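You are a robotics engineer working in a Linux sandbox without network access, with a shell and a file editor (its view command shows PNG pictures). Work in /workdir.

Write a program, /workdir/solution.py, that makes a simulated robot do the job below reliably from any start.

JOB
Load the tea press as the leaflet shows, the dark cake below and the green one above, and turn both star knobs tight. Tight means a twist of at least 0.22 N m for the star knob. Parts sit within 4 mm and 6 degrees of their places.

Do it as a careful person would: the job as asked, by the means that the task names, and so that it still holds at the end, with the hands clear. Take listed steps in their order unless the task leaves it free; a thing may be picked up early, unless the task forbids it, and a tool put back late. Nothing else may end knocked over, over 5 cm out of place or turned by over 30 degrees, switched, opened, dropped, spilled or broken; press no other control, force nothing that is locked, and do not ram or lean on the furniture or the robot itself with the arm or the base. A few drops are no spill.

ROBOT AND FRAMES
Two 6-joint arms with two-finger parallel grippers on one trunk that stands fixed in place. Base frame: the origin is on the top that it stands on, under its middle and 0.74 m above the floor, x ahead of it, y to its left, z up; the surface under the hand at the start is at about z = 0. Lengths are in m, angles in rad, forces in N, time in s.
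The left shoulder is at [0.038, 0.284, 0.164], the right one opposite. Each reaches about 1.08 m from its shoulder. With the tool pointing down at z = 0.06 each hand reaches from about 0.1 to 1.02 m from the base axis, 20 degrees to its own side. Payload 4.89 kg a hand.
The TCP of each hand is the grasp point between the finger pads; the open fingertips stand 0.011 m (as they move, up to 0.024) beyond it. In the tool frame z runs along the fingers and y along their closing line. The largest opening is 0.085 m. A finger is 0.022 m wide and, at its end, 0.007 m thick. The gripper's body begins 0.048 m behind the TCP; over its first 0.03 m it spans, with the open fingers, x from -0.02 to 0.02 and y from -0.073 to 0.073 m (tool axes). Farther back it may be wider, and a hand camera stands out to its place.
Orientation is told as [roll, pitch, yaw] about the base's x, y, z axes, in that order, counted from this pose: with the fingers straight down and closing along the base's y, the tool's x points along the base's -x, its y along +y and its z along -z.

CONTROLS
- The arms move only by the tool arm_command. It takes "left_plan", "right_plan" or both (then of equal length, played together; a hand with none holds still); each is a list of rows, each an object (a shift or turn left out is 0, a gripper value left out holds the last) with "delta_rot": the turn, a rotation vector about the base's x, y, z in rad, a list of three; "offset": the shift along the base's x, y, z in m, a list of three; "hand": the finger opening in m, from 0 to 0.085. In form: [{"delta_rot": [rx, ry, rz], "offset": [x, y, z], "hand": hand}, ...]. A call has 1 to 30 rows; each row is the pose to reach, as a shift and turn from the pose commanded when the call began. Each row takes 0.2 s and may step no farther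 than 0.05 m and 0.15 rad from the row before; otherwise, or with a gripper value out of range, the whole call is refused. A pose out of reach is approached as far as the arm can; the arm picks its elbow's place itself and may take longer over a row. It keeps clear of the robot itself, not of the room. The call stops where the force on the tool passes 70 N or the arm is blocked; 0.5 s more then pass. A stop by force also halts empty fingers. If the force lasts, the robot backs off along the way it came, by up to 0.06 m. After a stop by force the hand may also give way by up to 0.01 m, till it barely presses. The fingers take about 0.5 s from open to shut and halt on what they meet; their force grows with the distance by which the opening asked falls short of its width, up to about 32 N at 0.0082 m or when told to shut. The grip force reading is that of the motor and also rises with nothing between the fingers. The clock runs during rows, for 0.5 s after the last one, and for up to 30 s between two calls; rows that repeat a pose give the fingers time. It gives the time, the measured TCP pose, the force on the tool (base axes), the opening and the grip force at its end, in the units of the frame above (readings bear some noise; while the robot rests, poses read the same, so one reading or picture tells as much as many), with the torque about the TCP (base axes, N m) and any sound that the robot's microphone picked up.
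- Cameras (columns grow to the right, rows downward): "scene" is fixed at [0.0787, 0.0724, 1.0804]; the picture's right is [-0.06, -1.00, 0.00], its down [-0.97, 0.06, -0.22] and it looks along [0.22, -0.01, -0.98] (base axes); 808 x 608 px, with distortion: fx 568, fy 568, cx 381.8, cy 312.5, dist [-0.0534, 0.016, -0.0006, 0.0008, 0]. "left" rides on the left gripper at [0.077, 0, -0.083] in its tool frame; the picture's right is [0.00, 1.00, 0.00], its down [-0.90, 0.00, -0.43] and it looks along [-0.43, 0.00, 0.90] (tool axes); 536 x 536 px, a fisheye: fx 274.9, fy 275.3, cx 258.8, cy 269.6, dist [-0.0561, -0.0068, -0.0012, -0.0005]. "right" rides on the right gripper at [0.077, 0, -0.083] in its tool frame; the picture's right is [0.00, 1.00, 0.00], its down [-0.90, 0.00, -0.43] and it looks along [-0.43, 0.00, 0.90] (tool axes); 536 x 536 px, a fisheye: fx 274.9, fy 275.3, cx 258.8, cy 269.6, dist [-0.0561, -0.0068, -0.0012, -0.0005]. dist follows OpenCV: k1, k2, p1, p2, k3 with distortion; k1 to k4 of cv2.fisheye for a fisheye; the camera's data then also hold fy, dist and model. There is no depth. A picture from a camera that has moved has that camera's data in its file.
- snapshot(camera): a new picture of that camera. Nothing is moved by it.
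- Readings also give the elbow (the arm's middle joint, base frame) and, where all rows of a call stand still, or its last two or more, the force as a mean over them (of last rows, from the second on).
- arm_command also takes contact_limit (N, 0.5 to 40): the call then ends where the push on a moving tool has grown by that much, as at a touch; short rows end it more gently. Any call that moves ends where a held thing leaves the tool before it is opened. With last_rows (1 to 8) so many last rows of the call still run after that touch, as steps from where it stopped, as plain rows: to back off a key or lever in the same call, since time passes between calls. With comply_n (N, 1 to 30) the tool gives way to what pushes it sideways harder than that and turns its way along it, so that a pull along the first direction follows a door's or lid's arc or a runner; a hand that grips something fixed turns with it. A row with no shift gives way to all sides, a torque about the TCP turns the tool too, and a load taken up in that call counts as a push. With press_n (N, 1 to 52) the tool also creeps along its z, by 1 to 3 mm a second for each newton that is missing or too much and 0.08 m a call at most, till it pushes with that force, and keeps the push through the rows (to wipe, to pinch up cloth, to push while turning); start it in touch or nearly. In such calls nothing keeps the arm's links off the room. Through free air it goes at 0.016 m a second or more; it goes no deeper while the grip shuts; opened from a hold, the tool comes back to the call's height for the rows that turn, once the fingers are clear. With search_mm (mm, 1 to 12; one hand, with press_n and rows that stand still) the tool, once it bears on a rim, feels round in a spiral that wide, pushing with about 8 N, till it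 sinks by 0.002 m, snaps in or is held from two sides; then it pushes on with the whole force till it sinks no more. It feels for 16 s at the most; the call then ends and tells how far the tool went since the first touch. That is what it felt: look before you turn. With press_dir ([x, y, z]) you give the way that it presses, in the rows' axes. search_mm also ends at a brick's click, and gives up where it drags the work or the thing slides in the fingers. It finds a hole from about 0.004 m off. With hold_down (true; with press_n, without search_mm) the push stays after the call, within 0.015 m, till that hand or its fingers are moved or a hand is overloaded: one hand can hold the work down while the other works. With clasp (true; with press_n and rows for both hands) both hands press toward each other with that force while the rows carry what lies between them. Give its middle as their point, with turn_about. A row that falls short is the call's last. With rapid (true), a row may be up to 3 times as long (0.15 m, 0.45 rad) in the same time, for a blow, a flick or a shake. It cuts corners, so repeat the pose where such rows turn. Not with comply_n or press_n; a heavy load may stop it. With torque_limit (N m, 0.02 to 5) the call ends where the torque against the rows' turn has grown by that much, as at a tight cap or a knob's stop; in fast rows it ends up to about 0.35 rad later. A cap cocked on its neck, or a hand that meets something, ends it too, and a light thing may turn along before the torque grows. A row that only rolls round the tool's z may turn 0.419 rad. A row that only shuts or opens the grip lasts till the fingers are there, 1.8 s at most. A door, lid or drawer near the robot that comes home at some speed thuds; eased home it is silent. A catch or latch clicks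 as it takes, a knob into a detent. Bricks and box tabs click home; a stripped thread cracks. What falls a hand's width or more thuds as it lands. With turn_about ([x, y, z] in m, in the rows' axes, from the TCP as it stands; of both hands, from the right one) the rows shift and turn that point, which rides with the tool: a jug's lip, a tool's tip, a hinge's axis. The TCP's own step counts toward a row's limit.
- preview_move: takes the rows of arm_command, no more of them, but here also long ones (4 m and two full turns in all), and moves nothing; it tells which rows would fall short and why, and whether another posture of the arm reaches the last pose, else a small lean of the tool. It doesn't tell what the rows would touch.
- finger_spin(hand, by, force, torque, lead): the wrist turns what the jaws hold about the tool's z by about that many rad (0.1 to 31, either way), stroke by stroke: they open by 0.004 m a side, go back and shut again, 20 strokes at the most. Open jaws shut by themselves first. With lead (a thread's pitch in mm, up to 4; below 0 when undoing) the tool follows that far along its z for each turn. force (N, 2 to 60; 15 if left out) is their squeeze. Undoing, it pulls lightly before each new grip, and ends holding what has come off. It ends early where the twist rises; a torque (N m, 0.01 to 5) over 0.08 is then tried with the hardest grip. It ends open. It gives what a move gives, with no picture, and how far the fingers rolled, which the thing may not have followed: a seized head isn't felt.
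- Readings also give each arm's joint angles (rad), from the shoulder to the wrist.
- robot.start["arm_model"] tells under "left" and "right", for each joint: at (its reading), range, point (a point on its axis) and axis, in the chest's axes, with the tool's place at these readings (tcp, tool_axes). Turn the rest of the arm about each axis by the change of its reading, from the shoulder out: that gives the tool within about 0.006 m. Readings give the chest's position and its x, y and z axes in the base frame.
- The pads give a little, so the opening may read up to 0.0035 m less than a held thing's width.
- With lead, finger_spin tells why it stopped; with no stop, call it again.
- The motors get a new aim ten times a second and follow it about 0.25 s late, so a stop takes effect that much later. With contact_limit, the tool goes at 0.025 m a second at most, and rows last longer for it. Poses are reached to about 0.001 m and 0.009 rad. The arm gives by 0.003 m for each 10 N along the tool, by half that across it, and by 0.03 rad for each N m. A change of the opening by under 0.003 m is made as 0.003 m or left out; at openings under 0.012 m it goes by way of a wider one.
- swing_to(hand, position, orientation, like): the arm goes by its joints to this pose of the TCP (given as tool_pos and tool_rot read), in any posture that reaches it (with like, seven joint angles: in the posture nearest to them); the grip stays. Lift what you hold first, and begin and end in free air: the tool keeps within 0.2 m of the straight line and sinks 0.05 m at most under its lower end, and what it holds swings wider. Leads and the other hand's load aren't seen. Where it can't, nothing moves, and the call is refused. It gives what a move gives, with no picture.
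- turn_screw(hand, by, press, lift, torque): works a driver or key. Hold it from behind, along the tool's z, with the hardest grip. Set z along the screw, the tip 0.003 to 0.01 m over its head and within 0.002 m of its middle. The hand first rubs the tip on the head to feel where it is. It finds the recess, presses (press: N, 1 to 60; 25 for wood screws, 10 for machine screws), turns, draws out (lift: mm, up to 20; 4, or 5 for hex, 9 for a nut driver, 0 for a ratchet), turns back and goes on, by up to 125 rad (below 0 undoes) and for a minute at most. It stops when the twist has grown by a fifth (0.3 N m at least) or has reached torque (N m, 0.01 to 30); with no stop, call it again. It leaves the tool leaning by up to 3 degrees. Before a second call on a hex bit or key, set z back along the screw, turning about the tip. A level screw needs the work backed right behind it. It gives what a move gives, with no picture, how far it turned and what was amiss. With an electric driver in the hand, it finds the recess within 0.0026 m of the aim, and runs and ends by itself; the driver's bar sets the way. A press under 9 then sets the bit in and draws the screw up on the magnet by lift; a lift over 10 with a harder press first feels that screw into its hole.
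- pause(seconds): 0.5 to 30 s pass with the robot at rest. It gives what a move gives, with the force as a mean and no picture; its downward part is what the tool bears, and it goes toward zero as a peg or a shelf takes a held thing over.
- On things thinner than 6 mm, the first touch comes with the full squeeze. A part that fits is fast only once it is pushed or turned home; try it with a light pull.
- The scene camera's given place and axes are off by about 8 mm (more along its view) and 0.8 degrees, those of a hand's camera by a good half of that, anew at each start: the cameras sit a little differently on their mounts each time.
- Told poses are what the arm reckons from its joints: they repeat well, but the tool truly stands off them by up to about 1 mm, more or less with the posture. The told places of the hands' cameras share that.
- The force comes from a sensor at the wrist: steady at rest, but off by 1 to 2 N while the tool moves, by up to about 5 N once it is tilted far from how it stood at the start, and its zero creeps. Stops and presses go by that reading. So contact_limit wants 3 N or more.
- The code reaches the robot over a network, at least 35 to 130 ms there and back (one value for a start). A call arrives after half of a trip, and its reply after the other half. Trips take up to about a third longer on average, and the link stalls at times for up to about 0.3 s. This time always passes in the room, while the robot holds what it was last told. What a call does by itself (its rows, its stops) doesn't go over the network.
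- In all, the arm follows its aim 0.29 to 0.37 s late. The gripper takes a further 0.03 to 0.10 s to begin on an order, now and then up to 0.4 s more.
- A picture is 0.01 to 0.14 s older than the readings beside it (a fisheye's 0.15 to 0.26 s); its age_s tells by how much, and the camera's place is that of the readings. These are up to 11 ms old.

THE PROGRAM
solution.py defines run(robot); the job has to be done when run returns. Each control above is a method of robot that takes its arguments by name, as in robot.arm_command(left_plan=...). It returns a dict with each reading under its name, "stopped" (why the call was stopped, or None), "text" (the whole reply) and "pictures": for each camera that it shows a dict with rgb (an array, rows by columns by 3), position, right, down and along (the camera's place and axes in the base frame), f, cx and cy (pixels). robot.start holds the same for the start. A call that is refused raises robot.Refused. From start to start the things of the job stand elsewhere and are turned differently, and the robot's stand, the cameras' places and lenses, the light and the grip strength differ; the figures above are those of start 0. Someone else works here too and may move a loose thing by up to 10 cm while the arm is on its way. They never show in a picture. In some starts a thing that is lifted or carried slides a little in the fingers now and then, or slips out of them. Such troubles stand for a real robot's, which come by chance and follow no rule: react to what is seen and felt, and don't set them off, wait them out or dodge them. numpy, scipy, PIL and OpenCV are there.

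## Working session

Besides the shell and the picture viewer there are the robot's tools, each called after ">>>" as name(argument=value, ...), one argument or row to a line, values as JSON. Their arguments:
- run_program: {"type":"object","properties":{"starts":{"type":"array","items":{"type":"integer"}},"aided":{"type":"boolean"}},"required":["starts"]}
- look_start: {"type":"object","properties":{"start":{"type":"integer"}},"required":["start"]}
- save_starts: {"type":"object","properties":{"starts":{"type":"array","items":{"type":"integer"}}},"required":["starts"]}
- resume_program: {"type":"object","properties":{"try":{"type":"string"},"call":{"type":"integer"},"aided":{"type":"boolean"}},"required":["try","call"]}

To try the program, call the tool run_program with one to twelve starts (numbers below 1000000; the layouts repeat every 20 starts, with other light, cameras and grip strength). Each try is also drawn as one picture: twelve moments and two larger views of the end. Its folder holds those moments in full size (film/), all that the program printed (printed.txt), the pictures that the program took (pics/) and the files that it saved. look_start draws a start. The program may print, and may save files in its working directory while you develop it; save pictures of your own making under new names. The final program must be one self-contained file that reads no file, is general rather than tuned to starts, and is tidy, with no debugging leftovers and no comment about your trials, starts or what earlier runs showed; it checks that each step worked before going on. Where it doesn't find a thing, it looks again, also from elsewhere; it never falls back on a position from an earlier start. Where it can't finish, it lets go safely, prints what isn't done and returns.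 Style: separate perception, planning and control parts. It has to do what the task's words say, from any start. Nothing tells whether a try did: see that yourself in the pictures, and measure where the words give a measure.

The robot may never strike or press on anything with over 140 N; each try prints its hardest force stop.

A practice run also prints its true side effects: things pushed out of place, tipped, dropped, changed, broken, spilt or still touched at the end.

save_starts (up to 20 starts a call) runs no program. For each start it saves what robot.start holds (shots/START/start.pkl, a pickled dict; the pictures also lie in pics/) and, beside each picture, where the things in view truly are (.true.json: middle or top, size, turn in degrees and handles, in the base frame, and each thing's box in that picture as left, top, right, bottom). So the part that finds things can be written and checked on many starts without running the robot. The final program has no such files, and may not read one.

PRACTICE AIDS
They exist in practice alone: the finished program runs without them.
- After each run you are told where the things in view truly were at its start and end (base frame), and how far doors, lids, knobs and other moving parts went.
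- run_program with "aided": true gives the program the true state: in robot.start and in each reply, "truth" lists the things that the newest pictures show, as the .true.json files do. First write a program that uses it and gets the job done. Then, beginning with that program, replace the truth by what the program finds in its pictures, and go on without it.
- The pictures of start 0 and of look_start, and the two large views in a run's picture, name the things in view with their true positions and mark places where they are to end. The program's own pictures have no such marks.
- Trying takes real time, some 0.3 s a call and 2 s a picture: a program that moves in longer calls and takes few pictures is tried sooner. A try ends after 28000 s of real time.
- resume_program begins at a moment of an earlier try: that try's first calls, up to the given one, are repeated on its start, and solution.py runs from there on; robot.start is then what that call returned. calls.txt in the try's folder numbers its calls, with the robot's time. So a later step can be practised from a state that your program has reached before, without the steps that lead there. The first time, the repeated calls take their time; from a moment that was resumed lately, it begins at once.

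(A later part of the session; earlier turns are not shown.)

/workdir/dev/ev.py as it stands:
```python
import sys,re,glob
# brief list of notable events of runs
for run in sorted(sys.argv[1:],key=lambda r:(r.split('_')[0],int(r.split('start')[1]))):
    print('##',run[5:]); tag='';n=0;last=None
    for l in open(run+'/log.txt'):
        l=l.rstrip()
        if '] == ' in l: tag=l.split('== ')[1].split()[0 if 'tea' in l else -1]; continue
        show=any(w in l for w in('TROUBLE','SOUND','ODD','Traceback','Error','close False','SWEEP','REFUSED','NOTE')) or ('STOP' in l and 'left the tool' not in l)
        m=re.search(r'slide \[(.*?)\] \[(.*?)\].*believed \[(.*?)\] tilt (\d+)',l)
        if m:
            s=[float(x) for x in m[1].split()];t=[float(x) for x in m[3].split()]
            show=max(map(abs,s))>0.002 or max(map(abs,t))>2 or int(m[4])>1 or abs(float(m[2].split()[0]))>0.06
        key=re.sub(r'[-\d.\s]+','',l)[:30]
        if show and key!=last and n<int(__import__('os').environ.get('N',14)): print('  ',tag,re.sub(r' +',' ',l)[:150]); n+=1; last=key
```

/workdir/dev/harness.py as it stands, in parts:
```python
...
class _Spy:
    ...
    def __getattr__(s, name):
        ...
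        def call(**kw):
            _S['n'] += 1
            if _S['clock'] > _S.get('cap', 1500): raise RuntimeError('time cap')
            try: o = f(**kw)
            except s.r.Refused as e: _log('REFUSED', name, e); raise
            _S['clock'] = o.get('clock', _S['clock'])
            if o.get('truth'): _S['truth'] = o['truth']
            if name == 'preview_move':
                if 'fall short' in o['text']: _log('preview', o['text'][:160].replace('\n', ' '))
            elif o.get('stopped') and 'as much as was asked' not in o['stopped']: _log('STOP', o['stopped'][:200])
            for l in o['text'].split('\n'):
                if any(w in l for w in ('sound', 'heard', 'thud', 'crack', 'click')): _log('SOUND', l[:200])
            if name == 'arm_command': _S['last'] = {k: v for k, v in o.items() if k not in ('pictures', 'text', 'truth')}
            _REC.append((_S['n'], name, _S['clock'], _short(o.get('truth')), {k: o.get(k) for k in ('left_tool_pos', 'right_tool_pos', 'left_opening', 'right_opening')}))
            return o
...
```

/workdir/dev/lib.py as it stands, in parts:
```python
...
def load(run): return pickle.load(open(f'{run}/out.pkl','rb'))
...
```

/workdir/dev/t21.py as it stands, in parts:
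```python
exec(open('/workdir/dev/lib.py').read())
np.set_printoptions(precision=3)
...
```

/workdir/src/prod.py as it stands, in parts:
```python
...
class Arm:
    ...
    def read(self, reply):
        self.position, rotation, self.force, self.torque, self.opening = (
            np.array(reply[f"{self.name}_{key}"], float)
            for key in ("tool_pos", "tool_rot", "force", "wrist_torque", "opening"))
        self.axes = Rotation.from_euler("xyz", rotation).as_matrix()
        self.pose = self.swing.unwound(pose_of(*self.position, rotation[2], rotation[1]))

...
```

>>> run_program(
  starts=[46,47,48,49,50,53,55,56,57,61,62,65],
  aided=true,
)

```text
start 46: the program ran to its end; ended at 920 s after 569 calls; force stops 0; side effects: none; picture: runs/023_start46/film.png
truly, at the start (base frame, m): mould ring middle [0.365, 0.259, 0.015], turned -6.0 degrees; dark tea cake middle [0.569, 0.279, 0.009], turned 176.0 degrees; plunger middle [0.486, 0.049, 0.012], turned 135.0 degrees; mould ring middle [0.211, 0.06, 0.015], turned 178.0 degrees; green tea cake middle [0.29, -0.238, 0.009], turned -70.0 degrees; plunger middle [0.298, -0.13, 0.012], turned -41.0 degrees; pressure cap middle [0.277, 0.258, 0.011], turned -85.0 degrees; yoke bar middle [0.477, 0.16, 0.009], turned -9.0 degrees; star knob middle [0.299, -0.356, 0.012], turned 118.0 degrees; star knob middle [0.468, -0.223, 0.012], turned 54.0 degrees; leaflet middle [0.698, 0.006, 0.133], turned -90.0 degrees
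truly, at the end (base frame, m): mould ring middle [0.365, 0.05, 0.072], turned 6.0 degrees; plunger middle [0.365, 0.05, 0.053], turned 135.0 degrees; mould ring middle [0.365, 0.051, 0.031], turned 138.0 degrees; plunger middle [0.364, 0.051, 0.094], turned -26.0 degrees; pressure cap middle [0.365, 0.051, 0.111], turned 43.0 degrees; yoke bar middle [0.364, 0.05, 0.131], turned -90.0 degrees; star knob middle [0.365, 0.115, 0.159], turned 71.0 degrees; star knob middle [0.365, -0.015, 0.159], turned -73.0 degrees; leaflet middle [0.698, 0.006, 0.133], turned -90.0 degrees

start 47: the program ran to its end; ended at 951 s after 557 calls; force stops 1, the hardest at 70 N; side effects: press block is still touched; picture: runs/023_start47/film.png
truly, at the start (base frame, m): mould ring middle [0.151, 0.081, 0.015], turned 161.0 degrees; dark tea cake middle [0.507, 0.269, 0.009], turned -31.0 degrees; plunger middle [0.358, 0.147, 0.012], turned -29.0 degrees; mould ring middle [0.405, -0.445, 0.015], turned -154.0 degrees; green tea cake middle [0.24, -0.216, 0.009], turned -127.0 degrees; plunger middle [0.501, -0.05, 0.012], turned 172.0 degrees; pressure cap middle [0.184, 0.273, 0.011], turned -21.0 degrees; yoke bar middle [0.234, -0.07, 0.009], turned -99.0 degrees; star knob middle [0.515, 0.027, 0.012], turned -62.0 degrees; star knob middle [0.323, -0.279, 0.012], turned -84.0 degrees; leaflet middle [0.71, 0.062, 0.133], turned -89.0 degrees
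truly, at the end (base frame, m): mould ring middle [0.364, -0.068, 0.036], turned 137.0 degrees; plunger middle [0.363, -0.081, 0.095], turned -43.0 degrees; pressure cap middle [0.365, -0.05, 0.123], turned 24.0 degrees; yoke bar middle [0.164, -0.095, 0.009], turned -69.0 degrees; star knob middle [0.515, 0.027, 0.012], turned -62.0 degrees; star knob middle [0.323, -0.279, 0.012], turned -84.0 degrees; leaflet middle [0.71, 0.062, 0.133], turned -89.0 degrees
on.py", line 2080, in _command2
    return _command(self, rows, **o)
  File "solution.py", line 1286, in command
    reply = self.robot.arm_command(**{f"{self.name}_plan": rows}, **options)
  File "solution.py", line 1972, in call
    if _S['clock'] > _S.get('cap', 1500): raise RuntimeError('time cap')
                                          ^^^^^^^^^^^^^^^^^^^^^^^^^^^^^^
RuntimeError: time cap

start 48: the program did not end by itself; ended at 667 s after 395 calls; force stops 0; side effects: none; picture: runs/023_start48/film.png
truly, at the start (base frame, m): mould ring middle [0.162, 0.136, 0.015], turned 116.0 degrees; dark tea cake middle [0.362, 0.118, 0.009], turned 68.0 degrees; plunger middle [0.47, -0.22, 0.012], turned 40.0 degrees; mould ring middle [0.22, -0.041, 0.015], turned 40.0 degrees; green tea cake middle [0.327, -0.299, 0.009], turned -24.0 degrees; plunger middle [0.187, -0.141, 0.012], turned 49.0 degrees; pressure cap middle [0.273, 0.243, 0.011], turned 151.0 degrees; yoke bar middle [0.475, 0.011, 0.009], turned 109.0 degrees; star knob middle [0.182, -0.275, 0.012], turned 42.0 degrees; star knob middle [0.486, -0.364, 0.012], turned 14.0 degrees; leaflet middle [0.658, -0.138, 0.133], turned -94.0 degrees
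truly, at the end (base frame, m): mould ring middle [0.162, 0.136, 0.015], turned 116.0 degrees; dark tea cake middle [0.364, -0.053, 0.047], turned -22.0 degrees; plunger middle [0.47, -0.22, 0.012], turned 40.0 degrees; mould ring middle [0.365, -0.05, 0.031], turned -10.0 degrees; green tea cake middle [0.327, -0.299, 0.009], turned -24.0 degrees; plunger middle [0.187, -0.141, 0.012], turned 49.0 degrees; pressure cap middle [0.273, 0.243, 0.011], turned 151.0 degrees; yoke bar middle [0.475, 0.011, 0.009], turned 109.0 degrees; star knob middle [0.182, -0.275, 0.012], turned 42.0 degrees; star knob middle [0.486, -0.364, 0.012], turned 14.0 degrees; leaflet middle [0.658, -0.138, 0.133], turned -94.0 degrees

start 49: the program ran to its end; ended at 951 s after 550 calls; force stops 0; side effects: press knob on the floor; picture: runs/023_start49/film.png
truly, at the start (base frame, m): mould ring middle [0.328, 0.218, 0.015], turned -5.0 degrees; dark tea cake middle [0.375, 0.459, 0.009], turned 106.0 degrees; plunger middle [0.133, 0.146, 0.012], turned 172.0 degrees; mould ring middle [0.5, -0.052, 0.015], turned -34.0 degrees; green tea cake middle [0.338, -0.293, 0.009], turned 66.0 degrees; plunger middle [0.375, -0.177, 0.012], turned 173.0 degrees; pressure cap middle [0.229, 0.327, 0.011], turned -139.0 degrees; yoke bar middle [0.245, -0.073, 0.009], turned 81.0 degrees; star knob middle [0.404, 0.193, 0.012], turned -13.0 degrees; star knob middle [0.497, -0.206, 0.012], turned 8.0 degrees; leaflet middle [0.678, 0.062, 0.133], turned -97.0 degrees
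truly, at the end (base frame, m): mould ring middle [0.366, 0.051, 0.031], turned 9.0 degrees; plunger middle [0.367, 0.052, 0.094], turned 171.0 degrees; mould ring middle [0.366, 0.052, 0.072], turned -48.0 degrees; plunger middle [0.366, 0.052, 0.053], turned 171.0 degrees; pressure cap middle [0.367, 0.051, 0.111], turned 113.0 degrees; yoke bar middle [0.365, 0.049, 0.131], turned 90.0 degrees; star knob middle [-0.434, 0.064, -0.724], turned 124.0 degrees; star knob middle [0.365, -0.015, 0.159], turned 16.0 degrees; leaflet middle [0.678, 0.062, 0.133], turned -97.0 degrees
2
    v = _look(self)
  File "solution.py", line 1264, in look
    picture = self.robot.snapshot(camera=self.name)["pictures"][self.name]
              ~~~~~~~~~~~~~~~~~~~^^^^^^^^^^^^^^^^^^
  File "solution.py", line 1972, in call
    if _S['clock'] > _S.get('cap', 1500): raise RuntimeError('time cap')
                                          ^^^^^^^^^^^^^^^^^^^^^^^^^^^^^^
RuntimeError: time cap

start 50: the program ran to its end; ended at 953 s after 572 calls; force stops 0; side effects: none; picture: runs/023_start50/film.png
truly, at the start (base frame, m): mould ring middle [0.41, 0.332, 0.015], turned 151.0 degrees; dark tea cake middle [0.116, 0.129, 0.009], turned -147.0 degrees; plunger middle [0.297, 0.328, 0.012], turned 170.0 degrees; mould ring middle [0.114, -0.121, 0.015], turned 15.0 degrees; green tea cake middle [0.402, -0.227, 0.009], turned -67.0 degrees; plunger middle [0.413, -0.135, 0.012], turned 107.0 degrees; pressure cap middle [0.486, 0.024, 0.011], turned 85.0 degrees; yoke bar middle [0.31, -0.16, 0.009], turned 74.0 degrees; star knob middle [0.396, -0.364, 0.012], turned -102.0 degrees; star knob middle [0.151, -0.031, 0.012], turned -21.0 degrees; leaflet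 middle [0.656, -0.069, 0.133], turned -88.0 degrees
truly, at the end (base frame, m): 
on.py", line 2080, in _command2
    return _command(self, rows, **o)
  File "solution.py", line 1286, in command
    reply = self.robot.arm_command(**{f"{self.name}_plan": rows}, **options)
  File "solution.py", line 1972, in call
    if _S['clock'] > _S.get('cap', 1500): raise RuntimeError('time cap')
                                          ^^^^^^^^^^^^^^^^^^^^^^^^^^^^^^
RuntimeError: time cap

start 53: the program ran to its end; ended at 935 s after 584 calls; force stops 2, the hardest at 70 N; side effects: none; picture: runs/023_start53/film.png
truly, at the start (base frame, m): mould ring middle [0.356, 0.005, 0.015], turned -143.0 degrees; dark tea cake middle [0.28, 0.362, 0.009], turned 145.0 degrees; plunger middle [0.285, 0.271, 0.012], turned 52.0 degrees; mould ring middle [0.286, -0.116, 0.015], turned -30.0 degrees; green tea cake middle [0.387, -0.245, 0.009], turned 154.0 degrees; plunger middle [0.232, -0.351, 0.012], turned -147.0 degrees; pressure cap middle [0.184, 0.374, 0.011], turned -22.0 degrees; yoke bar middle [0.115, -0.113, 0.009], turned -90.0 degrees; star knob middle [0.11, 0.039, 0.012], turned 61.0 degrees; star knob middle [0.194, -0.209, 0.012], turned -106.0 degrees; leaflet middle [0.553, -0.033, 0.133], turned -96.0 degrees
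truly, at the end (base frame, m): mould ring middle [0.264, 0.051, 0.031], turned 173.0 degrees; plunger middle [0.265, 0.051, 0.053], turned 118.0 degrees; mould ring middle [0.264, 0.051, 0.072], turned -37.0 degrees; plunger middle [0.264, 0.051, 0.094], turned -153.0 degrees; pressure cap middle [0.265, 0.051, 0.111], turned -70.0 degrees; yoke bar middle [0.265, 0.051, 0.131], turned -90.0 degrees; star knob middle [0.265, 0.115, 0.159], turned -115.0 degrees; star knob middle [0.265, -0.015, 0.159], turned -130.0 degrees; leaflet middle [0.553, -0.033, 0.133], turned -96.0 degrees

start 55: the program ran to its end; ended at 769 s after 462 calls; force stops 1, the hardest at 70 N; side effects: none; picture: runs/023_start55/film.png
truly, at the start (base frame, m): mould ring middle [0.125, 0.121, 0.015], turned -19.0 degrees; dark tea cake middle [0.099, 0.034, 0.009], turned 101.0 degrees; plunger middle [0.376, -0.115, 0.012], turned 6.0 degrees; mould ring middle [0.22, -0.314, 0.015], turned -106.0 degrees; green tea cake middle [0.317, -0.264, 0.009], turned 56.0 degrees; plunger middle [0.285, -0.153, 0.012], turned 61.0 degrees; pressure cap middle [0.512, 0.277, 0.011], turned -72.0 degrees; yoke bar middle [0.392, 0.093, 0.009], turned 119.0 degrees; star knob middle [0.148, -0.077, 0.012], turned -158.0 degrees; star knob middle [0.319, -0.441, 0.012], turned -86.0 degrees; leaflet middle [0.587, -0.093, 0.133], turned -86.0 degrees
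truly, at the end (base frame, m): mould ring middle [0.265, 0.0, 0.031], turned -55.0 degrees; plunger middle [0.265, 0.0, 0.053], turned 35.0 degrees; mould ring middle [0.264, 0.0, 0.072], turned -81.0 degrees; plunger middle [0.264, -0.001, 0.094], turned 86.0 degrees; pressure cap middle [0.264, -0.001, 0.111], turned 158.0 degrees; yoke bar middle [0.265, -0.001, 0.131], turned 90.0 degrees; star knob middle [0.265, -0.065, 0.159], turned 16.0 degrees; star knob middle [0.265, 0.065, 0.159], turned 91.0 degrees; leaflet middle [0.587, -0.093, 0.133], turned -86.0 degrees

start 56: the program ran to its end; ended at 870 s after 562 calls; force stops 0; side effects: none; picture: runs/023_start56/film.png
truly, at the start (base frame, m): mould ring middle [0.216, 0.297, 0.015], turned -93.0 degrees; dark tea cake middle [0.225, 0.154, 0.009], turned 18.0 degrees; plunger middle [0.481, 0.21, 0.012], turned -127.0 degrees; mould ring middle [0.411, -0.006, 0.015], turned 6.0 degrees; green tea cake middle [0.116, -0.083, 0.009], turned 18.0 degrees; plunger middle [0.319, 0.176, 0.012], turned 30.0 degrees; pressure cap middle [0.376, 0.329, 0.011], turned -40.0 degrees; yoke bar middle [0.207, -0.031, 0.009], turned -75.0 degrees; star knob middle [0.334, -0.191, 0.012], turned 8.0 degrees; star knob middle [0.293, -0.289, 0.012], turned 62.0 degrees; leaflet middle [0.609, -0.116, 0.133], turned -103.0 degrees
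truly, at the end (base frame, m): mould ring middle [0.314, -0.001, 0.072], turned -44.0 degrees; plunger middle [0.315, -0.001, 0.094], turned -122.0 degrees; mould ring middle [0.315, 0.0, 0.031], turned -31.0 degrees; plunger middle [0.315, 0.0, 0.053], turned -56.0 degrees; pressure cap middle [0.316, -0.001, 0.111], turned -38.0 degrees; yoke bar middle [0.315, -0.001, 0.131], turned -90.0 degrees; star knob middle [0.315, -0.065, 0.16], turned -159.0 degrees; star knob middle [0.315, 0.065, 0.159], turned 121.0 degrees; leaflet middle [0.609, -0.116, 0.133], turned -103.0 degrees

start 57: the program ran to its end; ended at 954 s after 578 calls; force stops 0; side effects: none; picture: runs/023_start57/film.png
truly, at the start (base frame, m): mould ring middle [0.325, 0.265, 0.015], turned 13.0 degrees; dark tea cake middle [0.412, 0.361, 0.009], turned 143.0 degrees; plunger middle [0.174, 0.178, 0.012], turned -137.0 degrees; mould ring middle [0.274, -0.255, 0.015], turned 121.0 degrees; green tea cake middle [0.464, -0.282, 0.009], turned -36.0 degrees; plunger middle [0.458, -0.094, 0.012], turned -6.0 degrees; pressure cap middle [0.202, 0.039, 0.011], turned 157.0 degrees; yoke bar middle [0.464, 0.059, 0.009], turned -104.0 degrees; star knob middle [0.279, -0.053, 0.012], turned 41.0 degrees; star knob middle [0.455, -0.184, 0.012], turned 99.0 degrees; leaflet middle [0.66, 0.165, 0.133], turned -103.0 degrees
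truly, at the end (base frame, m): mould ring middle [0.364, 0.049, 0.031], turned -7.0 degrees; plunger middle [0.365, 0.049, 0.094], turned -149.0 degrees; mould ring middle [0.364, 0.049, 0.072], turned 149.0 degrees; plunger middle [0.365, 0.05, 0.053], turned 26.0 degrees; pressure cap middle [0.366, 0.05, 0.111], turned 42.0 degrees; yoke bar middle [0.365, 0.049, 0.131], turned -90.0 degrees; star knob middle [0.201, -0.168, 0.012], turned -76.0 degrees; star knob middle [0.455, -0.184, 0.012], turned 99.0 degrees
2
    v = _look(self)
  File "solution.py", line 1264, in look
    picture = self.robot.snapshot(camera=self.name)["pictures"][self.name]
              ~~~~~~~~~~~~~~~~~~~^^^^^^^^^^^^^^^^^^
  File "solution.py", line 1972, in call
    if _S['clock'] > _S.get('cap', 1500): raise RuntimeError('time cap')
                                          ^^^^^^^^^^^^^^^^^^^^^^^^^^^^^^
RuntimeError: time cap

start 61: the program ran to its end; ended at 784 s after 485 calls; force stops 1, the hardest at 70 N; side effects: none; picture: runs/023_start61/film.png
truly, at the start (base frame, m): mould ring middle [0.432, 0.21, 0.015], turned -99.0 degrees; dark tea cake middle [0.034, 0.179, 0.009], turned 121.0 degrees; plunger middle [0.347, 0.306, 0.012], turned 87.0 degrees; mould ring middle [0.215, -0.249, 0.015], turned 14.0 degrees; green tea cake middle [0.458, -0.092, 0.009], turned -128.0 degrees; plunger middle [0.433, 0.045, 0.012], turned 131.0 degrees; pressure cap middle [0.25, 0.35, 0.011], turned 157.0 degrees; yoke bar middle [0.166, 0.149, 0.009], turned -78.0 degrees; star knob middle [0.259, -0.123, 0.012], turned 36.0 degrees; star knob middle [0.333, -0.081, 0.012], turned -89.0 degrees; leaflet middle [0.649, 0.007, 0.133], turned -89.0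 degrees
truly, at the end (base frame, m): mould ring middle [0.316, 0.1, 0.031], turned -99.0 degrees; plunger middle [0.316, 0.099, 0.094], turned 42.0 degrees; mould ring middle [0.316, 0.099, 0.072], turned 24.0 degrees; plunger middle [0.316, 0.099, 0.053], turned 116.0 degrees; pressure cap middle [0.315, 0.099, 0.111], turned 154.0 degrees; yoke bar middle [0.315, 0.1, 0.131], turned -90.0 degrees; star knob middle [0.315, 0.165, 0.159], turned -117.0 degrees; star knob middle [0.315, 0.035, 0.159], turned -123.0 degrees; leaflet middle [0.649, 0.007, 0.133], turned -89.0 degrees

start 62: the program ran to its end; ended at 951 s after 516 calls; force stops 0; side effects: none; picture: runs/023_start62/film.png
truly, at the start (base frame, m): mould ring middle [0.327, 0.232, 0.015], turned 33.0 degrees; dark tea cake middle [0.305, 0.374, 0.009], turned 40.0 degrees; plunger middle [0.343, 0.469, 0.012], turned -19.0 degrees; mould ring middle [0.475, 0.158, 0.015], turned -125.0 degrees; green tea cake middle [0.294, -0.161, 0.009], turned -54.0 degrees; plunger middle [0.402, -0.155, 0.012], turned 111.0 degrees; pressure cap middle [0.109, 0.236, 0.011], turned -6.0 degrees; yoke bar middle [0.113, 0.029, 0.009], turned -77.0 degrees; star knob middle [0.263, -0.376, 0.012], turned -105.0 degrees; star knob middle [0.474, 0.023, 0.012], turned -2.0 degrees; leaflet middle [0.654, 0.097, 0.133], turned -86.0 degrees
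truly, at the end (base frame, m): mould ring middle [0.364, 0.05, 0.072], turned 33.0 degrees; plunger middle [0.365, 0.05, 0.094], turned -11.0 degrees; mould ring middle [0.365, 0.049, 0.031], turned -155.0 degrees; plunger middle [0.365, 0.05, 0.053], turned 140.0 degrees; pressure cap middle [0.365, 0.049, 0.111], turned -1.0 degrees; yoke bar middle [0.365, 0.051, 0.131], turned -90.0 degrees; star knob middle [0.445, -0.245, 0.012], turned 135.0 degrees; star knob middle [0.365, -0.015, 0.159], turned -31.0 degrees; leaflet middle [0.654, 0.097, 0.133], turned -86.0 degrees
an_follow
    return "fall short" not in self.robot.preview_move(**{f"{self.name}_plan": rows})["text"]
                               ~~~~~~~~~~~~~~~~~~~~~~~^^^^^^^^^^^^^^^^^^^^^^^^^^^^^^^
  File "solution.py", line 1972, in call
    if _S['clock'] > _S.get('cap', 1500): raise RuntimeError('time cap')
                                          ^^^^^^^^^^^^^^^^^^^^^^^^^^^^^^
RuntimeError: time cap

start 65: the program ran to its end; ended at 952 s after 576 calls; force stops 0; side effects: press knob is still touched; picture: runs/023_start65/film.png
truly, at the start (base frame, m): mould ring middle [0.199, 0.231, 0.015], turned 38.0 degrees; dark tea cake middle [0.397, 0.398, 0.009], turned -83.0 degrees; plunger middle [0.069, 0.166, 0.012], turned 94.0 degrees; mould ring middle [0.362, -0.127, 0.015], turned 74.0 degrees; green tea cake middle [0.422, -0.03, 0.009], turned 85.0 degrees; plunger middle [0.156, -0.053, 0.012], turned -4.0 degrees; pressure cap middle [0.27, 0.439, 0.011], turned 28.0 degrees; yoke bar middle [0.415, 0.253, 0.009], turned 131.0 degrees; star knob middle [0.171, 0.039, 0.012], turned 29.0 degrees; star knob middle [0.443, -0.301, 0.012], turned -158.0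 degrees; leaflet middle [0.603, 0.053, 0.133], turned -90.0 degrees
truly, at the end (base frame, m): mould ring middle [0.315, 0.099, 0.031], turned 67.0 degrees; plunger middle [0.314, 0.099, 0.094], turned 68.0 degrees; mould ring middle [0.315, 0.098, 0.072], turned 74.0 degrees; plunger middle [0.314, 0.098, 0.053], turned 12.0 degrees; pressure cap middle [0.314, 0.099, 0.111], turned 129.0 degrees; yoke bar middle [0.315, 0.101, 0.131], turned 90.0 degrees; star knob middle [0.287, -0.128, 0.012], turned 131.0 degrees; star knob middle [0.315, 0.035, 0.159], turned 1.0 degrees; leaflet middle [0.603, 0.053, 0.133], turned -90.0 degrees
2
    v = _look(self)
  File "solution.py", line 1264, in look
    picture = self.robot.snapshot(camera=self.name)["pictures"][self.name]
              ~~~~~~~~~~~~~~~~~~~^^^^^^^^^^^^^^^^^^
  File "solution.py", line 1972, in call
    if _S['clock'] > _S.get('cap', 1500): raise RuntimeError('time cap')
                                          ^^^^^^^^^^^^^^^^^^^^^^^^^^^^^^
RuntimeError: time cap
```

```bash
cd /workdir; for s in 47 48; do echo "## $s"; tail -5 runs/023_start$s/printed.txt | cut -c1-200; tail -3 runs/023_start$s/calls.txt | cut -c1-200; done; N=45 python3 dev/ev.py runs/023_start47 runs/023_start48 | cut -c1-170
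```

```text
## 47
  File "solution.py", line 1972, in call
    if _S['clock'] > _S.get('cap', 1500): raise RuntimeError('time cap')
                                          ^^^^^^^^^^^^^^^^^^^^^^^^^^^^^^
RuntimeError: time cap

555 949.6 s arm_command
556 949.7 s snapshot
557 951.0 s arm_command
## 48
393 662.5 s preview_move
394 666.4 s arm_command
395 666.5 s snapshot
## 023_start47
   ring [83 132] NOTE DROP mould ring at [-0.001 0. 0.145] lean 0.002
   ring [84 133] TROUBLE the mould ring slipped from the jaws [ 0.3635 -0.0512 0.1447 0.781 0.002 0. ] | true-believed [ 26.3 0.6 -93.7] tilt 10
   ring [97 147] NOTE HUNT [ 0.38 -0.033 0.037] tilt 8 t0.76 | err [-2. -1. 1.] true tilt 10 3s
   ring [97 147] NOTE examined [ 0.38 -0.033 0.037] tilt 8 t0.76 [([0.382, -0.032, 0.036], 10)]
   ring [103 167] close True [ 0.3804 -0.0325 0.0369] 0.76 lean -0.3 0.0581 NOTE odd
   ring [108 175] NOTE aside right [0.2442 0.1239 0.0159] [ 0.782 -0.449]
   ring [117 188] NOTE examined [0.245 0.125 0.015] tilt 0 t0.90 [([0.245, 0.125, 0.015], 0)]
   plunger [222 329] SOUND heard: thud
   plunger [222 329] NOTE DROP plunger at [0.001 0. 0.175] lean 0.0
   plunger [223 330] TROUBLE the plunger slipped from the jaws [ 0.3637 -0.0495 0.1748 0.784 0. 0. ] | true-believed [ 2.7 -1.3 -65.2] tilt 0
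   plunger [232 341] NOTE felt top -0.0011
   cap [245 360] SOUND heard: thud
   cap [245 360] NOTE DROP pressure cap at [0.028 0.005 0.23 ] lean 0.002
   cap [246 361] TROUBLE the pressure cap slipped from the jaws [ 0.3592 -0.0223 0.2299 1.309 0.002 0. ] | true-believed [ -77.8 131.4 -206.3] tilt 180
   cap [259 375] NOTE HUNT [ 0.215 -0.063 0.028] tilt 174 t1.46 | err [ 3. 1. 17.] true tilt 180 10s
   cap [268 396] NOTE examined [ 0.21 -0.065 0.025] tilt 16 t1.84 [([0.212, -0.064, 0.011], 180)]
   cap [275 419] STOP stopped in row 1 (right hand): the force on the tool passed its limit at 70 N (the readings are from after the stop); the commanded pos
   cap [277 421] close False [ 0.2098 -0.0649 0.0252] 1.84 lean 0.0 0.0748 NOTE odd
   cap [286 432] NOTE examined [ 0.201 -0.041 0.01 ] tilt 180 t0.94 [([0.202, -0.04, 0.011], 180)]
   cap [294 450] close True [ 0.2015 -0.0406 0.0105] 0.94 lean -0.5 0.0581 NOTE odd
   cap [300 463] NOTE aside right [0.1709 0.0703 0.0285] [2.359 0.998]
   cap [309 478] NOTE HUNT [0.168 0.072 0.029] tilt 90 t0.71 | err [-1. -0. -0.] true tilt 90 6s
   cap [309 478] NOTE examined [0.169 0.071 0.029] tilt 90 t0.71 [([0.169, 0.072, 0.029], 90)]
   cap [317 500] close True [0.1687 0.0712 0.029 ] 0.71 lean 0.8 0.0575 NOTE odd
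   cap [322 509] NOTE aside right [0.2057 0.0748 0.0113] [-0.782 -0.695]
   cap [331 520] NOTE examined [0.205 0.074 0.012] tilt 0 t0.99 [([0.205, 0.075, 0.011], 0)]
   cap [347 558] NOTE felt [-0.0001 -0.0048 -0.0059] 0.0061 [ 2.8 -1.9 4.4] | true-believed [-0.2 -0.1 -0.1] tilt 4
   cap [348 559] NOTE lower pressure cap 0.0063 [ 1.4 -0.6 -1.7] | true-believed [-0.6 -0.3 0.7] tilt 5
   cap [349 560] TROUBLE the pressure cap did not go in [ 0.3624 -0.0538 0.1506 2.354 -0.004 0. ] | true-believed [-0. -0.2 0.4] tilt 4
   cap [356 569] NOTE aside right [ 0.4398 -0.2403 0.013 ] [ 2.354 -0.004]
   cap [367 583] NOTE HUNT [ 0.44 -0.241 0.011] tilt 180 t1.86 | err [-1. 0. 0.] true tilt 0 7s
   cap [367 583] NOTE examined [ 0.44 -0.241 0.012] tilt 0 t1.86 [([0.441, -0.241, 0.011], 0)]
   cap [383 612] slide [ 0. 0. -0.0004] [0. 0.] | true-believed [-0.8 0.1 -0.1] tilt 3
   cap [384 629] NOTE felt [ 0.0026 -0.0012 -0.0112] 0.0004 [0.5 3. 4.5] | true-believed [-1.4 0.2 -1.4] tilt 32
   cap [385 630] NOTE lower pressure cap -0.0004 [ 1.1 -0.2 -4.2] | true-believed [-2.3 0.5 -1.6] tilt 42
   cap [389 634] TROUBLE the pressure cap is not in its place [ 0.3627 -0.0512 0.2154 -1.578 0.002 0. ]
   cap [402 646] NOTE HUNT [0.272 0.006 0.011] tilt 180 t1.87 | err [-2. 1. 0.] true tilt 180 8s
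   cap [411 668] NOTE examined [0.272 0.006 0.01 ] tilt 180 t1.90 [([0.274, 0.005, 0.011], 180)]
   cap [419 693] close True [0.2719 0.0062 0.0105] 1.9 lean -0.5 0.0581 NOTE odd
   cap [424 702] NOTE aside right [0.2663 0.1602 0.0305] [0.005 0.997]
   cap [433 714] NOTE HUNT [0.268 0.154 0.029] tilt 90 t0.68 | err [-0. -0. -0.] true tilt 90 6s
   cap [433 714] NOTE examined [0.267 0.154 0.029] tilt 90 t0.68 [([0.268, 0.154, 0.029], 90)]
   cap [447 763] close True [0.2673 0.1536 0.029 ] 0.68 lean -0.5 0.0575 NOTE odd
   cap [452 773] NOTE aside left [0.2336 0.1126 0.0275] [0.78 0.998]
   cap [461 784] NOTE examined [0.231 0.109 0.012] tilt 0 t0.99 [([0.23, 0.11, 0.011], 0)]
## 023_start48
   ring [83 135] SOUND heard: thud
   ring [83 135] NOTE DROP mould ring at [0.006 0.024 0.17 ] lean 0.009
   ring [84 136] TROUBLE the mould ring slipped from the jaws [ 0.3401 -0.0444 0.1696 -0.792 0.007 0. ] | true-believed [ -47.9 -40.1 -140.3] tilt 0
   ring [97 150] NOTE examined [ 0.277 -0.038 0.015] tilt 0 t0.93 [([0.277, -0.038, 0.015], 0)]
   dark [114 176] SWEEP right
   dark [127 193] close False [0.3619 0.1175 0.0085] 0.94 lean 0.0 0.0624
   dark [136 206] NOTE HUNT [0.413 0.118 0.008] tilt 0 t0.87 | err [-1. 0. -0.] true tilt 0 2s
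   dark [136 206] NOTE examined [0.413 0.118 0.008] tilt 0 t0.87 [([0.414, 0.118, 0.009], 0)]
   dark [145 224] SOUND heard: thud
   dark [145 224] NOTE DROP dark tea cake at [ 0.027 -0.01 0.214] lean 0.0
   dark [146 225] TROUBLE the dark tea cake slipped from the jaws [ 0.3746 -0.0228 0.2145 2.353 0. 0. ] | true-believed [ -13.7 28.1 -147.9] tilt 90
   dark [159 238] NOTE HUNT [ 0.364 -0.05 0.056] tilt 3 t0.34 | err [-0. 3. 9.] true tilt 90 2s
   dark [159 238] NOTE examined None [([0.364, -0.053, 0.047], 90)]
   dark [159 238] SWEEP right
   dark [179 283] SWEEP left
   dark [208 334] NOTE HUNT [ 0.363 -0.05 0.055] tilt 0 t0.34 | err [-1. 3. 8.] true tilt 90 2s
   dark [208 334] NOTE examined None [([0.364, -0.053, 0.047], 90)]
   dark [217 349] NOTE HUNT [ 0.366 -0.052 0.056] tilt 3 t0.33 | err [2. 1. 9.] true tilt 90 2s
   dark [217 349] NOTE examined None [([0.364, -0.053, 0.047], 90)]
   dark [226 364] NOTE HUNT [ 0.363 -0.052 0.055] tilt 1 t0.32 | err [-1. 1. 8.] true tilt 90 2s
   dark [226 364] NOTE examined None [([0.364, -0.053, 0.047], 90)]
   dark [235 379] NOTE HUNT [ 0.365 -0.052 0.056] tilt 3 t0.35 | err [1. 1. 9.] true tilt 90 2s
   dark [235 379] NOTE examined None [([0.364, -0.053, 0.047], 90)]
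   dark [235 379] TROUBLE no dark tea cake was found [ 0.3454 -0.0553 0.2146 1.012 0. 0. ]
   dark [239 386] SWEEP left
   dark [259 426] SWEEP right
   dark [288 477] NOTE HUNT [ 0.364 -0.051 0.055] tilt 0 t0.42 | err [-0. 2. 8.] true tilt 90 2s
   dark [288 477] NOTE examined None [([0.364, -0.053, 0.047], 90)]
   dark [297 492] NOTE HUNT [ 0.364 -0.051 0.055] tilt 1 t0.36 | err [0. 2. 8.] true tilt 90 2s
   dark [297 492] NOTE examined None [([0.364, -0.053, 0.047], 90)]
   dark [306 507] NOTE HUNT [ 0.364 -0.051 0.055] tilt 0 t0.41 | err [0. 2. 8.] true tilt 90 2s
   dark [306 507] NOTE examined None [([0.364, -0.053, 0.047], 90)]
   dark [315 522] NOTE HUNT [ 0.364 -0.051 0.055] tilt 0 t0.42 | err [0. 2. 8.] true tilt 90 2s
   dark [315 522] NOTE examined None [([0.364, -0.053, 0.047], 90)]
   dark [315 522] TROUBLE no dark tea cake was found [ 0.3449 -0.0547 0.2144 -1.189 0.002 0. ]
   dark [319 530] SWEEP right
   dark [339 570] SWEEP left
   dark [368 621] NOTE HUNT [ 0.365 -0.051 0.056] tilt 4 t0.33 | err [1. 2. 9.] true tilt 90 2s
   dark [368 621] NOTE examined None [([0.364, -0.053, 0.047], 90)]
   dark [377 636] NOTE HUNT [ 0.367 -0.053 0.056] tilt 3 t0.35 | err [3. 0. 9.] true tilt 90 2s
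   dark [377 636] NOTE examined None [([0.364, -0.053, 0.047], 90)]
   dark [386 651] NOTE HUNT [ 0.365 -0.053 0.055] tilt 2 t0.32 | err [1. 0. 8.] true tilt 90 3s
   dark [386 651] NOTE examined None [([0.364, -0.053, 0.047], 90)]
```

```bash
cd /workdir; ls -la runs/023_start48; cat runs/023_start48/printed.txt | tail; tail -4 runs/023_start48/log.txt | cut -c1-200; ls runs/023_start48/pics | wc -l; for s in 46 47 49 50 53 55 56 57 61 62 65; do echo -n "$s: pics $(ls runs/023_start$s/pics | wc -l) "; tail -1 runs/023_start$s/log.txt; done; grep -c snapshot runs/02[23]*/calls.txt | tr '\n' ' '; free -m; ulimit -a | grep -i "mem\|cpu"
```

```text
total 1492
drwxr-xr-x  4 agent agent    4096 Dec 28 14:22 .
drwxr-xr-x 73 agent agent    4096 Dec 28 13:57 ..
-rw-r--r--  1 agent agent    9071 Jan  1  1970 calls.txt
drwxr-xr-x  2 agent agent    4096 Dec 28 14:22 film
-rw-r--r--  1 agent agent 1376163 Jan  1  1970 film.png
-rw-r--r--  1 agent agent    6305 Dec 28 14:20 log.txt
drwxr-xr-x  2 agent agent   12288 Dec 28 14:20 pics
-rw-r--r--  1 agent agent       0 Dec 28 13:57 printed.txt
-rw-r--r--  1 agent agent  103298 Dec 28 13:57 solution.py
[377 636] EXAMINE dark tea cake [ 0.37 -0.07]
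[386 651] NOTE HUNT [ 0.365 -0.053  0.055] tilt 2 t0.32 | err [1. 0. 8.] true tilt 90 3s
[386 651] NOTE examined None [([0.364, -0.053, 0.047], 90)]
[386 651] EXAMINE dark tea cake [ 0.345 -0.055]
240
46: pics 236 [569 920] end 2053.3535
47: pics 250 [558 951] end 2311.881
49: pics 238 [551 951] end 2042.9774
50: pics 246 [573 953] end 2053.9475
53: pics 248 [584 935] end 2055.8147
55: pics 188 [462 769] end 1666.7364
56: pics 242 [562 870] end 1985.5614
57: pics 252 [579 954] end 2141.14
61: pics 204 [485 784] end 1722.221
62: pics 220 [517 951] end 1977.4814
65: pics 254 [577 952] end 2148.2165
runs/022_start33/calls.txt:37 runs/022_start35/calls.txt:174 runs/022_start36/calls.txt:80 runs/022_start37/calls.txt:54 runs/022_start40/calls.txt:77 runs/022_start41/calls.txt:175 runs/022_start42/calls.txt:149 runs/022_start45/calls.txt:185 runs/023_start46/calls.txt:115 runs/023_start47/calls.txt:122 runs/023_start48/calls.txt:117 runs/023_start49/calls.txt:116 runs/023_start50/calls.txt:120 runs/023_start53/calls.txt:121 runs/023_start55/calls.txt:91 runs/023_start56/calls.txt:118 runs/023_start57/calls.txt:123 runs/023_start61/calls.txt:99 runs/023_start62/calls.txt:107 runs/023_start65/calls.txt:124                total        used        free      shared  buff/cache   available
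Mem:            3984         269        3796          13          86        3715
Swap:              0           0           0
max locked memory           (kbytes, -l) 8192
max memory size             (kbytes, -m) unlimited
cpu time                   (seconds, -t) unlimited
virtual memory              (kbytes, -v) unlimited
```

```bash
cd /workdir; N=200 python3 dev/ev.py runs/023_start47 | tail -n +46 | cut -c1-150; N=200 python3 dev/ev.py runs/023_start{53,55,61} | grep -v "SOUND\|slipped\|HUNT" | cut -c1-135
```

```text
   cap [461 784] NOTE examined [0.231 0.109 0.012] tilt 0 t0.99 [([0.23, 0.11, 0.011], 0)]
   cap [479 825] NOTE felt [ 0.0027 -0.0042 -0.0053] 0.0065 [1.8 2.6 3.1] | true-believed [-0.7 0.2 0.5] tilt 3
   cap [480 826] NOTE lower pressure cap 0.0068 [ 1. 1.6 -1.6] | true-believed [-1.2 -0. 0.2] tilt 3
   cap [481 827] TROUBLE the pressure cap did not go in [ 0.3685 -0.054 0.1517 -2.388 -0.005 0. ] | true-believed [-0.4 -0.2 0.2] tilt 3
   cap [488 836] NOTE aside left [0.3584 0.1598 0.0121] [-2.359 -0.007]
   cap [499 850] NOTE examined [0.359 0.16 0.012] tilt 0 t1.00 [([0.359, 0.16, 0.011], 0)]
   cap [516 873] slide [0. 0. 0.0008] [0. 0.] | true-believed [-0. 0.2 0.5] tilt 2
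   cap [517 891] NOTE felt [ 0.0024 -0.0004 -0.0183] -0.0055 [ 3.3 12.4 4.7] | true-believed [ 2.8 -0. -1.5] tilt 42
   cap [518 892] NOTE lower pressure cap -0.005 [ 2.3 11.1 3.4] | true-believed [ 2. -0.4 -2. ] tilt 42
   cap [522 896] TROUBLE the pressure cap is not in its place [ 0.3644 -0.0539 0.2123 1.347 0.005 0. ]
   cap [535 908] NOTE HUNT [0.394 0.11 0.011] tilt 0 t1.54 | err [ 0. 1. -0.] true tilt 0 9s
   cap [544 931] NOTE examined [0.395 0.108 0.012] tilt 0 t1.00 [([0.394, 0.109, 0.011], 0)]
   cap [558 951] Traceback (most recent call last):
   cap  if _S['clock'] > _S.get('cap', 1500): raise RuntimeError('time cap')
   cap RuntimeError: time cap
## 023_start53
   dark [117 175] NOTE examined [0.313 0.161 0.019] tilt 32 t0.52 [([0.313, 0.16, 0.019], 144)]
   dark [123 191] close True [0.3134 0.161 0.0193] 0.52 lean -0.7 0.0474 NOTE odd
   dark [128 200] NOTE aside right [0.4027 0.2402 0.0082] [-0.004 -0.159]
   dark [137 211] NOTE examined [0.404 0.241 0.008] tilt 0 t0.96 [([0.404, 0.24, 0.009], 180)]
   dark [149 228] slide [0. 0. 0.] [0. 0.] | true-believed [-0.1 0.4 -0. ] tilt 180
   plunger [169 256] NOTE DROP plunger at [ 0.221 -0.019 0.14 ] lean -1.197
   plunger [183 273] NOTE examined [0.229 0.331 0.012] tilt 0 t0.87 [([0.228, 0.331, 0.012], 0)]
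   ring [210 313] NOTE DROP mould ring at [ 0.002 -0.001 0.148] lean -0.005
   ring [220 325] NOTE felt top -0.0006
   green [233 344] NOTE DROP green tea cake at [-0. 0.001 0.167] lean 0.0
   green [243 355] NOTE felt top 0.0001
   plunger [252 384] STOP stopped in row 24 (left hand): the force on the tool passed its limit at 70 N (the readings are from after th
   plunger [252 384] TROUBLE the left arm did not arrive (stopped in row 24 (left hand): the force on the tool passed its limit at 70 N
   cap [282 444] STOP stopped in row 24 (right hand): the force on the tool passed its limit at 70 N (the readings are from after the s
   cap [282 444] TROUBLE the right arm did not arrive (stopped in row 24 (right hand): the force on the tool passed its limit at 70 N (
   cap [313 486] NOTE examined [0.187 0.367 0.012] tilt 0 t1.77 [([0.188, 0.367, 0.011], 0)]
   cap [330 520] NOTE aside right [0.1975 0.2835 0.0114] [ 2.361 -0.3 ]
   cap [339 532] NOTE examined [0.197 0.283 0.012] tilt 0 t0.98 [([0.196, 0.283, 0.011], 0)]
   bar [372 577] NOTE DROP yoke bar at [-0.074 0.054 0.2 ] lean 0.002
   bar [386 593] NOTE examined [ 0.123 -0.003 0.009] tilt 0 t0.89 [([0.123, -0.004, 0.009], 0)]
   bar [386 593] NOTE DRAG [ 0.123 -0.0034 0.009 ]
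   bar [394 614] NOTE dragged [ 0.1386 -0.0617 0.124 3.138 0.006 ]
   bar [403 627] NOTE examined [ 0.138 -0.058 0.009] tilt 0 t0.92 [([0.138, -0.058, 0.009], 0)]
   knob [439 703] NOTE DROP star knob at [-0.052 0.015 0.215] lean -0.005
   knob [462 734] NOTE examined [ 0.085 -0.024 0.017] tilt 0 t0.55 [([0.084, -0.023, 0.012], 0)]
   knob [478 768] NOTE aside left [ 0.1567 -0.1168 0.0176] [-3.9322 -0.302 ]
   knob [496 794] NOTE examined [ 0.194 -0.21 0.018] tilt 0 t0.93 [([0.194, -0.209, 0.012], 0)]
   knob [528 845] NOTE DROP star knob at [-0.146 0.085 0.125] lean 0.005
   knob [542 861] NOTE examined [ 0.188 -0.111 0.019] tilt 53 t0.82 [([0.187, -0.106, 0.016], 49)]
   knob [550 882] close True [ 0.1879 -0.1108 0.0191] 0.82 lean 0.55 0.0403 NOTE odd
   knob [556 895] NOTE aside left [ 0.1944 -0.1598 0.0173] [-3.1472 -0.368 ]
   knob [565 906] NOTE examined [ 0.194 -0.161 0.018] tilt 0 t0.96 [([0.194, -0.16, 0.012], 0)]
## 023_start55
   ring [81 136] NOTE DROP mould ring at [ 0. -0. 0.145] lean 0.001
   ring [91 149] NOTE felt top 0.0007
   dark [107 174] NOTE aside right [0.1159 0.1564 0.0083] [0.794 0.307]
   dark [116 187] NOTE examined [0.115 0.157 0.008] tilt 0 t0.96 [([0.116, 0.156, 0.009], 0)]
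   ring [159 268] STOP stopped in row 23 (left hand): the force on the tool passed its limit at 70 N (the readings are from after the s
   ring [159 268] TROUBLE the left arm did not arrive (stopped in row 23 (left hand): the force on the tool passed its limit at 70 N (t
   plunger [211 346] close False [ 0.2854 -0.154 0.012 ] 0.98 lean 0.0 0.074
   plunger [220 357] NOTE examined [ 0.194 -0.171 0.012] tilt 0 t0.99 [([0.196, -0.17, 0.012], 0)]
   cap [256 415] STOP stopped in row 16 (left hand): the arm was blocked (hand on something outside); the commanded pose is now the mea
   cap [256 415] TROUBLE the left arm did not arrive (stopped in row 16 (left hand): the arm was blocked (hand on something outside); t
   cap [263 424] NOTE aside left [0.4407 0.2799 0.0117] [-2.36 -0.003]
   cap [274 440] NOTE examined [0.44 0.279 0.012] tilt 0 t0.99 [([0.441, 0.28, 0.011], 0)]
   knob [323 517] NOTE DROP star knob at [-0.065 0. 0.198] lean -0.004
   knob [373 593] NOTE examined [ 0.373 -0.426 0.006] tilt 180 t1.07 [([0.374, -0.426, 0.016], 170)]
   knob [379 610] close True [ 0.3726 -0.4258 0.0065] 1.07 lean -0.7 0.04 NOTE odd
   knob [394 633] NOTE examined [ 0.368 -0.443 0.006] tilt 180 t1.08 [([0.369, -0.444, 0.012], 180)]
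   knob [402 653] close True [ 0.3677 -0.4432 0.0065] 1.08 lean -0.7 0.0404 NOTE odd
   knob [407 662] NOTE aside right [ 0.3998 -0.3803 0.0201] [-1.567 0.826]
   knob [416 674] NOTE examined [ 0.396 -0.38 0.019] tilt 92 t0.76 [([0.397, -0.386, 0.021], 90)]
   knob [424 702] close True [ 0.3956 -0.3804 0.0189] 0.76 lean 1.0 0.0408 NOTE odd
   knob [429 713] NOTE aside right [ 0.3928 -0.3131 0.0186] [ 2.354 -0.602]
   knob [438 726] NOTE examined [ 0.392 -0.314 0.018] tilt 0 t0.93 [([0.393, -0.314, 0.012], 0)]
   knob [451 752] slide [ 0. 0. -0.0094] [0. 0.] | true-believed [-0.5 -0.1 -9.4] tilt 1
## 023_start61
   dark [101 161] NOTE aside right [ 0.1597 -0.0849 0.0082] [1.573 0.29 ]
   dark [110 174] NOTE examined [ 0.16 -0.085 0.008] tilt 0 t0.99 [([0.16, -0.084, 0.009], 0)]
   dark [134 206] NOTE examined [ 0.156 -0.089 0.008] tilt 0 t0.97 [([0.157, -0.089, 0.009], 0)]
   plunger [166 251] slide [ 0. 0. -0.0048] [0. 0.] | true-believed [-0.6 0.1 -4.4] tilt 0
   ring [189 307] NOTE DROP mould ring at [0.001 0.001 0.116] lean 0.002
   ring [199 320] NOTE felt top -0.0006
   cap [245 398] STOP stopped in row 28 (right hand): the force on the tool passed its limit at 70 N (the readings are from after the s
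   cap [245 398] TROUBLE the right arm did not arrive (stopped in row 28 (right hand): the force on the tool passed its limit at 70 N (
   cap [259 421] NOTE DROP pressure cap at [-0. -0.001 0.15 ] lean -0.004
   cap [269 434] NOTE felt top -0.0001
   bar [283 452] slide [ 0. 0. -0.0034] [0. 0.] | true-believed [ 0.1 -0.4 -3.4] tilt 0
   knob [302 477] NOTE DROP star knob at [-0.143 -0.016 0.141] lean -0.002
   knob [325 509] NOTE examined [ 0.31 -0.125 0.006] tilt 180 t0.93 [([0.31, -0.124, 0.012], 180)]
   knob [333 530] close True [ 0.3103 -0.1255 0.0065] 0.93 lean -0.7 0.0407 NOTE odd
   knob [338 541] NOTE aside right [ 0.3999 -0.1804 0.0217] [1.569 0.822]
   knob [347 552] NOTE examined [ 0.4 -0.181 0.019] tilt 91 t0.65 [([0.401, -0.175, 0.021], 90)]
   knob [355 572] close True [ 0.4002 -0.1806 0.0189] 0.65 lean 1.0 0.0412 NOTE odd
   knob [360 581] NOTE aside right [ 0.4 -0.2087 0.0189] [-1.567 -0.59 ]
   knob [369 592] NOTE examined [ 0.401 -0.206 0.018] tilt 0 t0.89 [([0.4, -0.208, 0.012], 0)]
   knob [403 649] NOTE DROP star knob at [-0.224 0.055 0.139] lean -1.199
   knob [417 666] NOTE examined [ 0.269 -0.124 0.006] tilt 180 t1.01 [([0.27, -0.124, 0.012], 180)]
   knob [425 688] close True [ 0.2686 -0.1244 0.0065] 1.01 lean -0.7 0.0399 NOTE odd
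   knob [430 696] NOTE aside right [ 0.2256 -0.1051 0.0204] [-0.792 0.819]
   knob [439 707] NOTE examined [ 0.224 -0.108 0.019] tilt 90 t0.73 [([0.229, -0.111, 0.021], 90)]
   knob [447 731] close True [ 0.2236 -0.1079 0.019 ] 0.73 lean -0.5 0.0399 NOTE odd
   knob [462 750] NOTE examined [ 0.242 -0.102 0.018] tilt 0 t0.96 [([0.244, -0.101, 0.012], 0)]
```

```bash
cd /workdir; cat > dev/t22.py <<'E'
exec(open('/workdir/dev/lib.py').read())
np.set_printoptions(precision=3)
for s,n in ((53,252),(53,282),(55,159),(55,256),(61,245)):
    run=f'runs/023_start{s}'; R=load(run)['rec']
    print('##',s,n)
    for l in open(run+'/log.txt'):
        if l.startswith(f'[{n} ') and 'TROUBLE' in l: print('   ',re.sub(r' +',' ',l[l.rfind(')'):]).strip()[:120])
    for r in R:
        if n-4<=r[0]<=n and r[1]=='arm_command': print('  ',r[0],r[4]['left_tool_pos'],r[4]['right_tool_pos'])
E
python3 dev/t22.py
```

```text
## 53 252
    ) [ 0.7046 0.5952 0.3879 0.604 -0.056 0. ]
   248 [-0.335, 0.7543, 0.3999] [-0.3349, -0.7554, 0.398]
   251 [0.273, 0.9876, 0.4003] [-0.3346, -0.7553, 0.3979]
   252 [0.7046, 0.5952, 0.3879] [-0.3351, -0.7551, 0.3977]
## 53 282
    ) [ 0.7084 -0.5997 0.3845 0.304 -0.171 0. ]
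   278 [-0.3349, 0.7544, 0.3997] [-0.3347, -0.7551, 0.3978]
   281 [-0.3349, 0.7545, 0.3996] [0.2732, -0.9879, 0.3977]
   282 [-0.3349, 0.7545, 0.3995] [0.7084, -0.5997, 0.3845]
## 55 159
    ) [ 0.7013 0.5302 0.333 0.363 -0.064 0. ]
   155 [-0.3346, 0.7549, 0.3996] [0.4769, -0.6802, 0.3997]
   156 [-0.3346, 0.7549, 0.3996] [-0.3347, -0.7546, 0.3995]
   158 [0.315, 0.9591, 0.3997] [-0.3347, -0.7547, 0.3997]
   159 [0.7013, 0.5302, 0.333] [-0.3351, -0.7546, 0.3996]
## 55 256
    ) [ 0.5108 0.2759 0.1405 -2.546 -1.121 0. ] | true-believed [ 0.6 0.1 -0.4] tilt 64
   253 [0.5112, 0.2758, 0.0683] [-0.3348, -0.7548, 0.3996]
   255 [0.5113, 0.2758, 0.1396] [-0.3348, -0.7548, 0.3995]
   256 [0.5108, 0.2759, 0.1405] [-0.3349, -0.7547, 0.3994]
## 61 245
    ) [ 0.7507 -0.4307 0.2273 -0.178 -0.065 0. ]
   241 [0.392, 0.7435, 0.4001] [-0.3344, -0.7554, 0.4001]
   242 [-0.3356, 0.7549, 0.3999] [-0.3344, -0.7554, 0.4002]
   244 [-0.3351, 0.7553, 0.3999] [0.2725, -0.989, 0.3999]
   245 [-0.3355, 0.7551, 0.3998] [0.7507, -0.4307, 0.2273]
```

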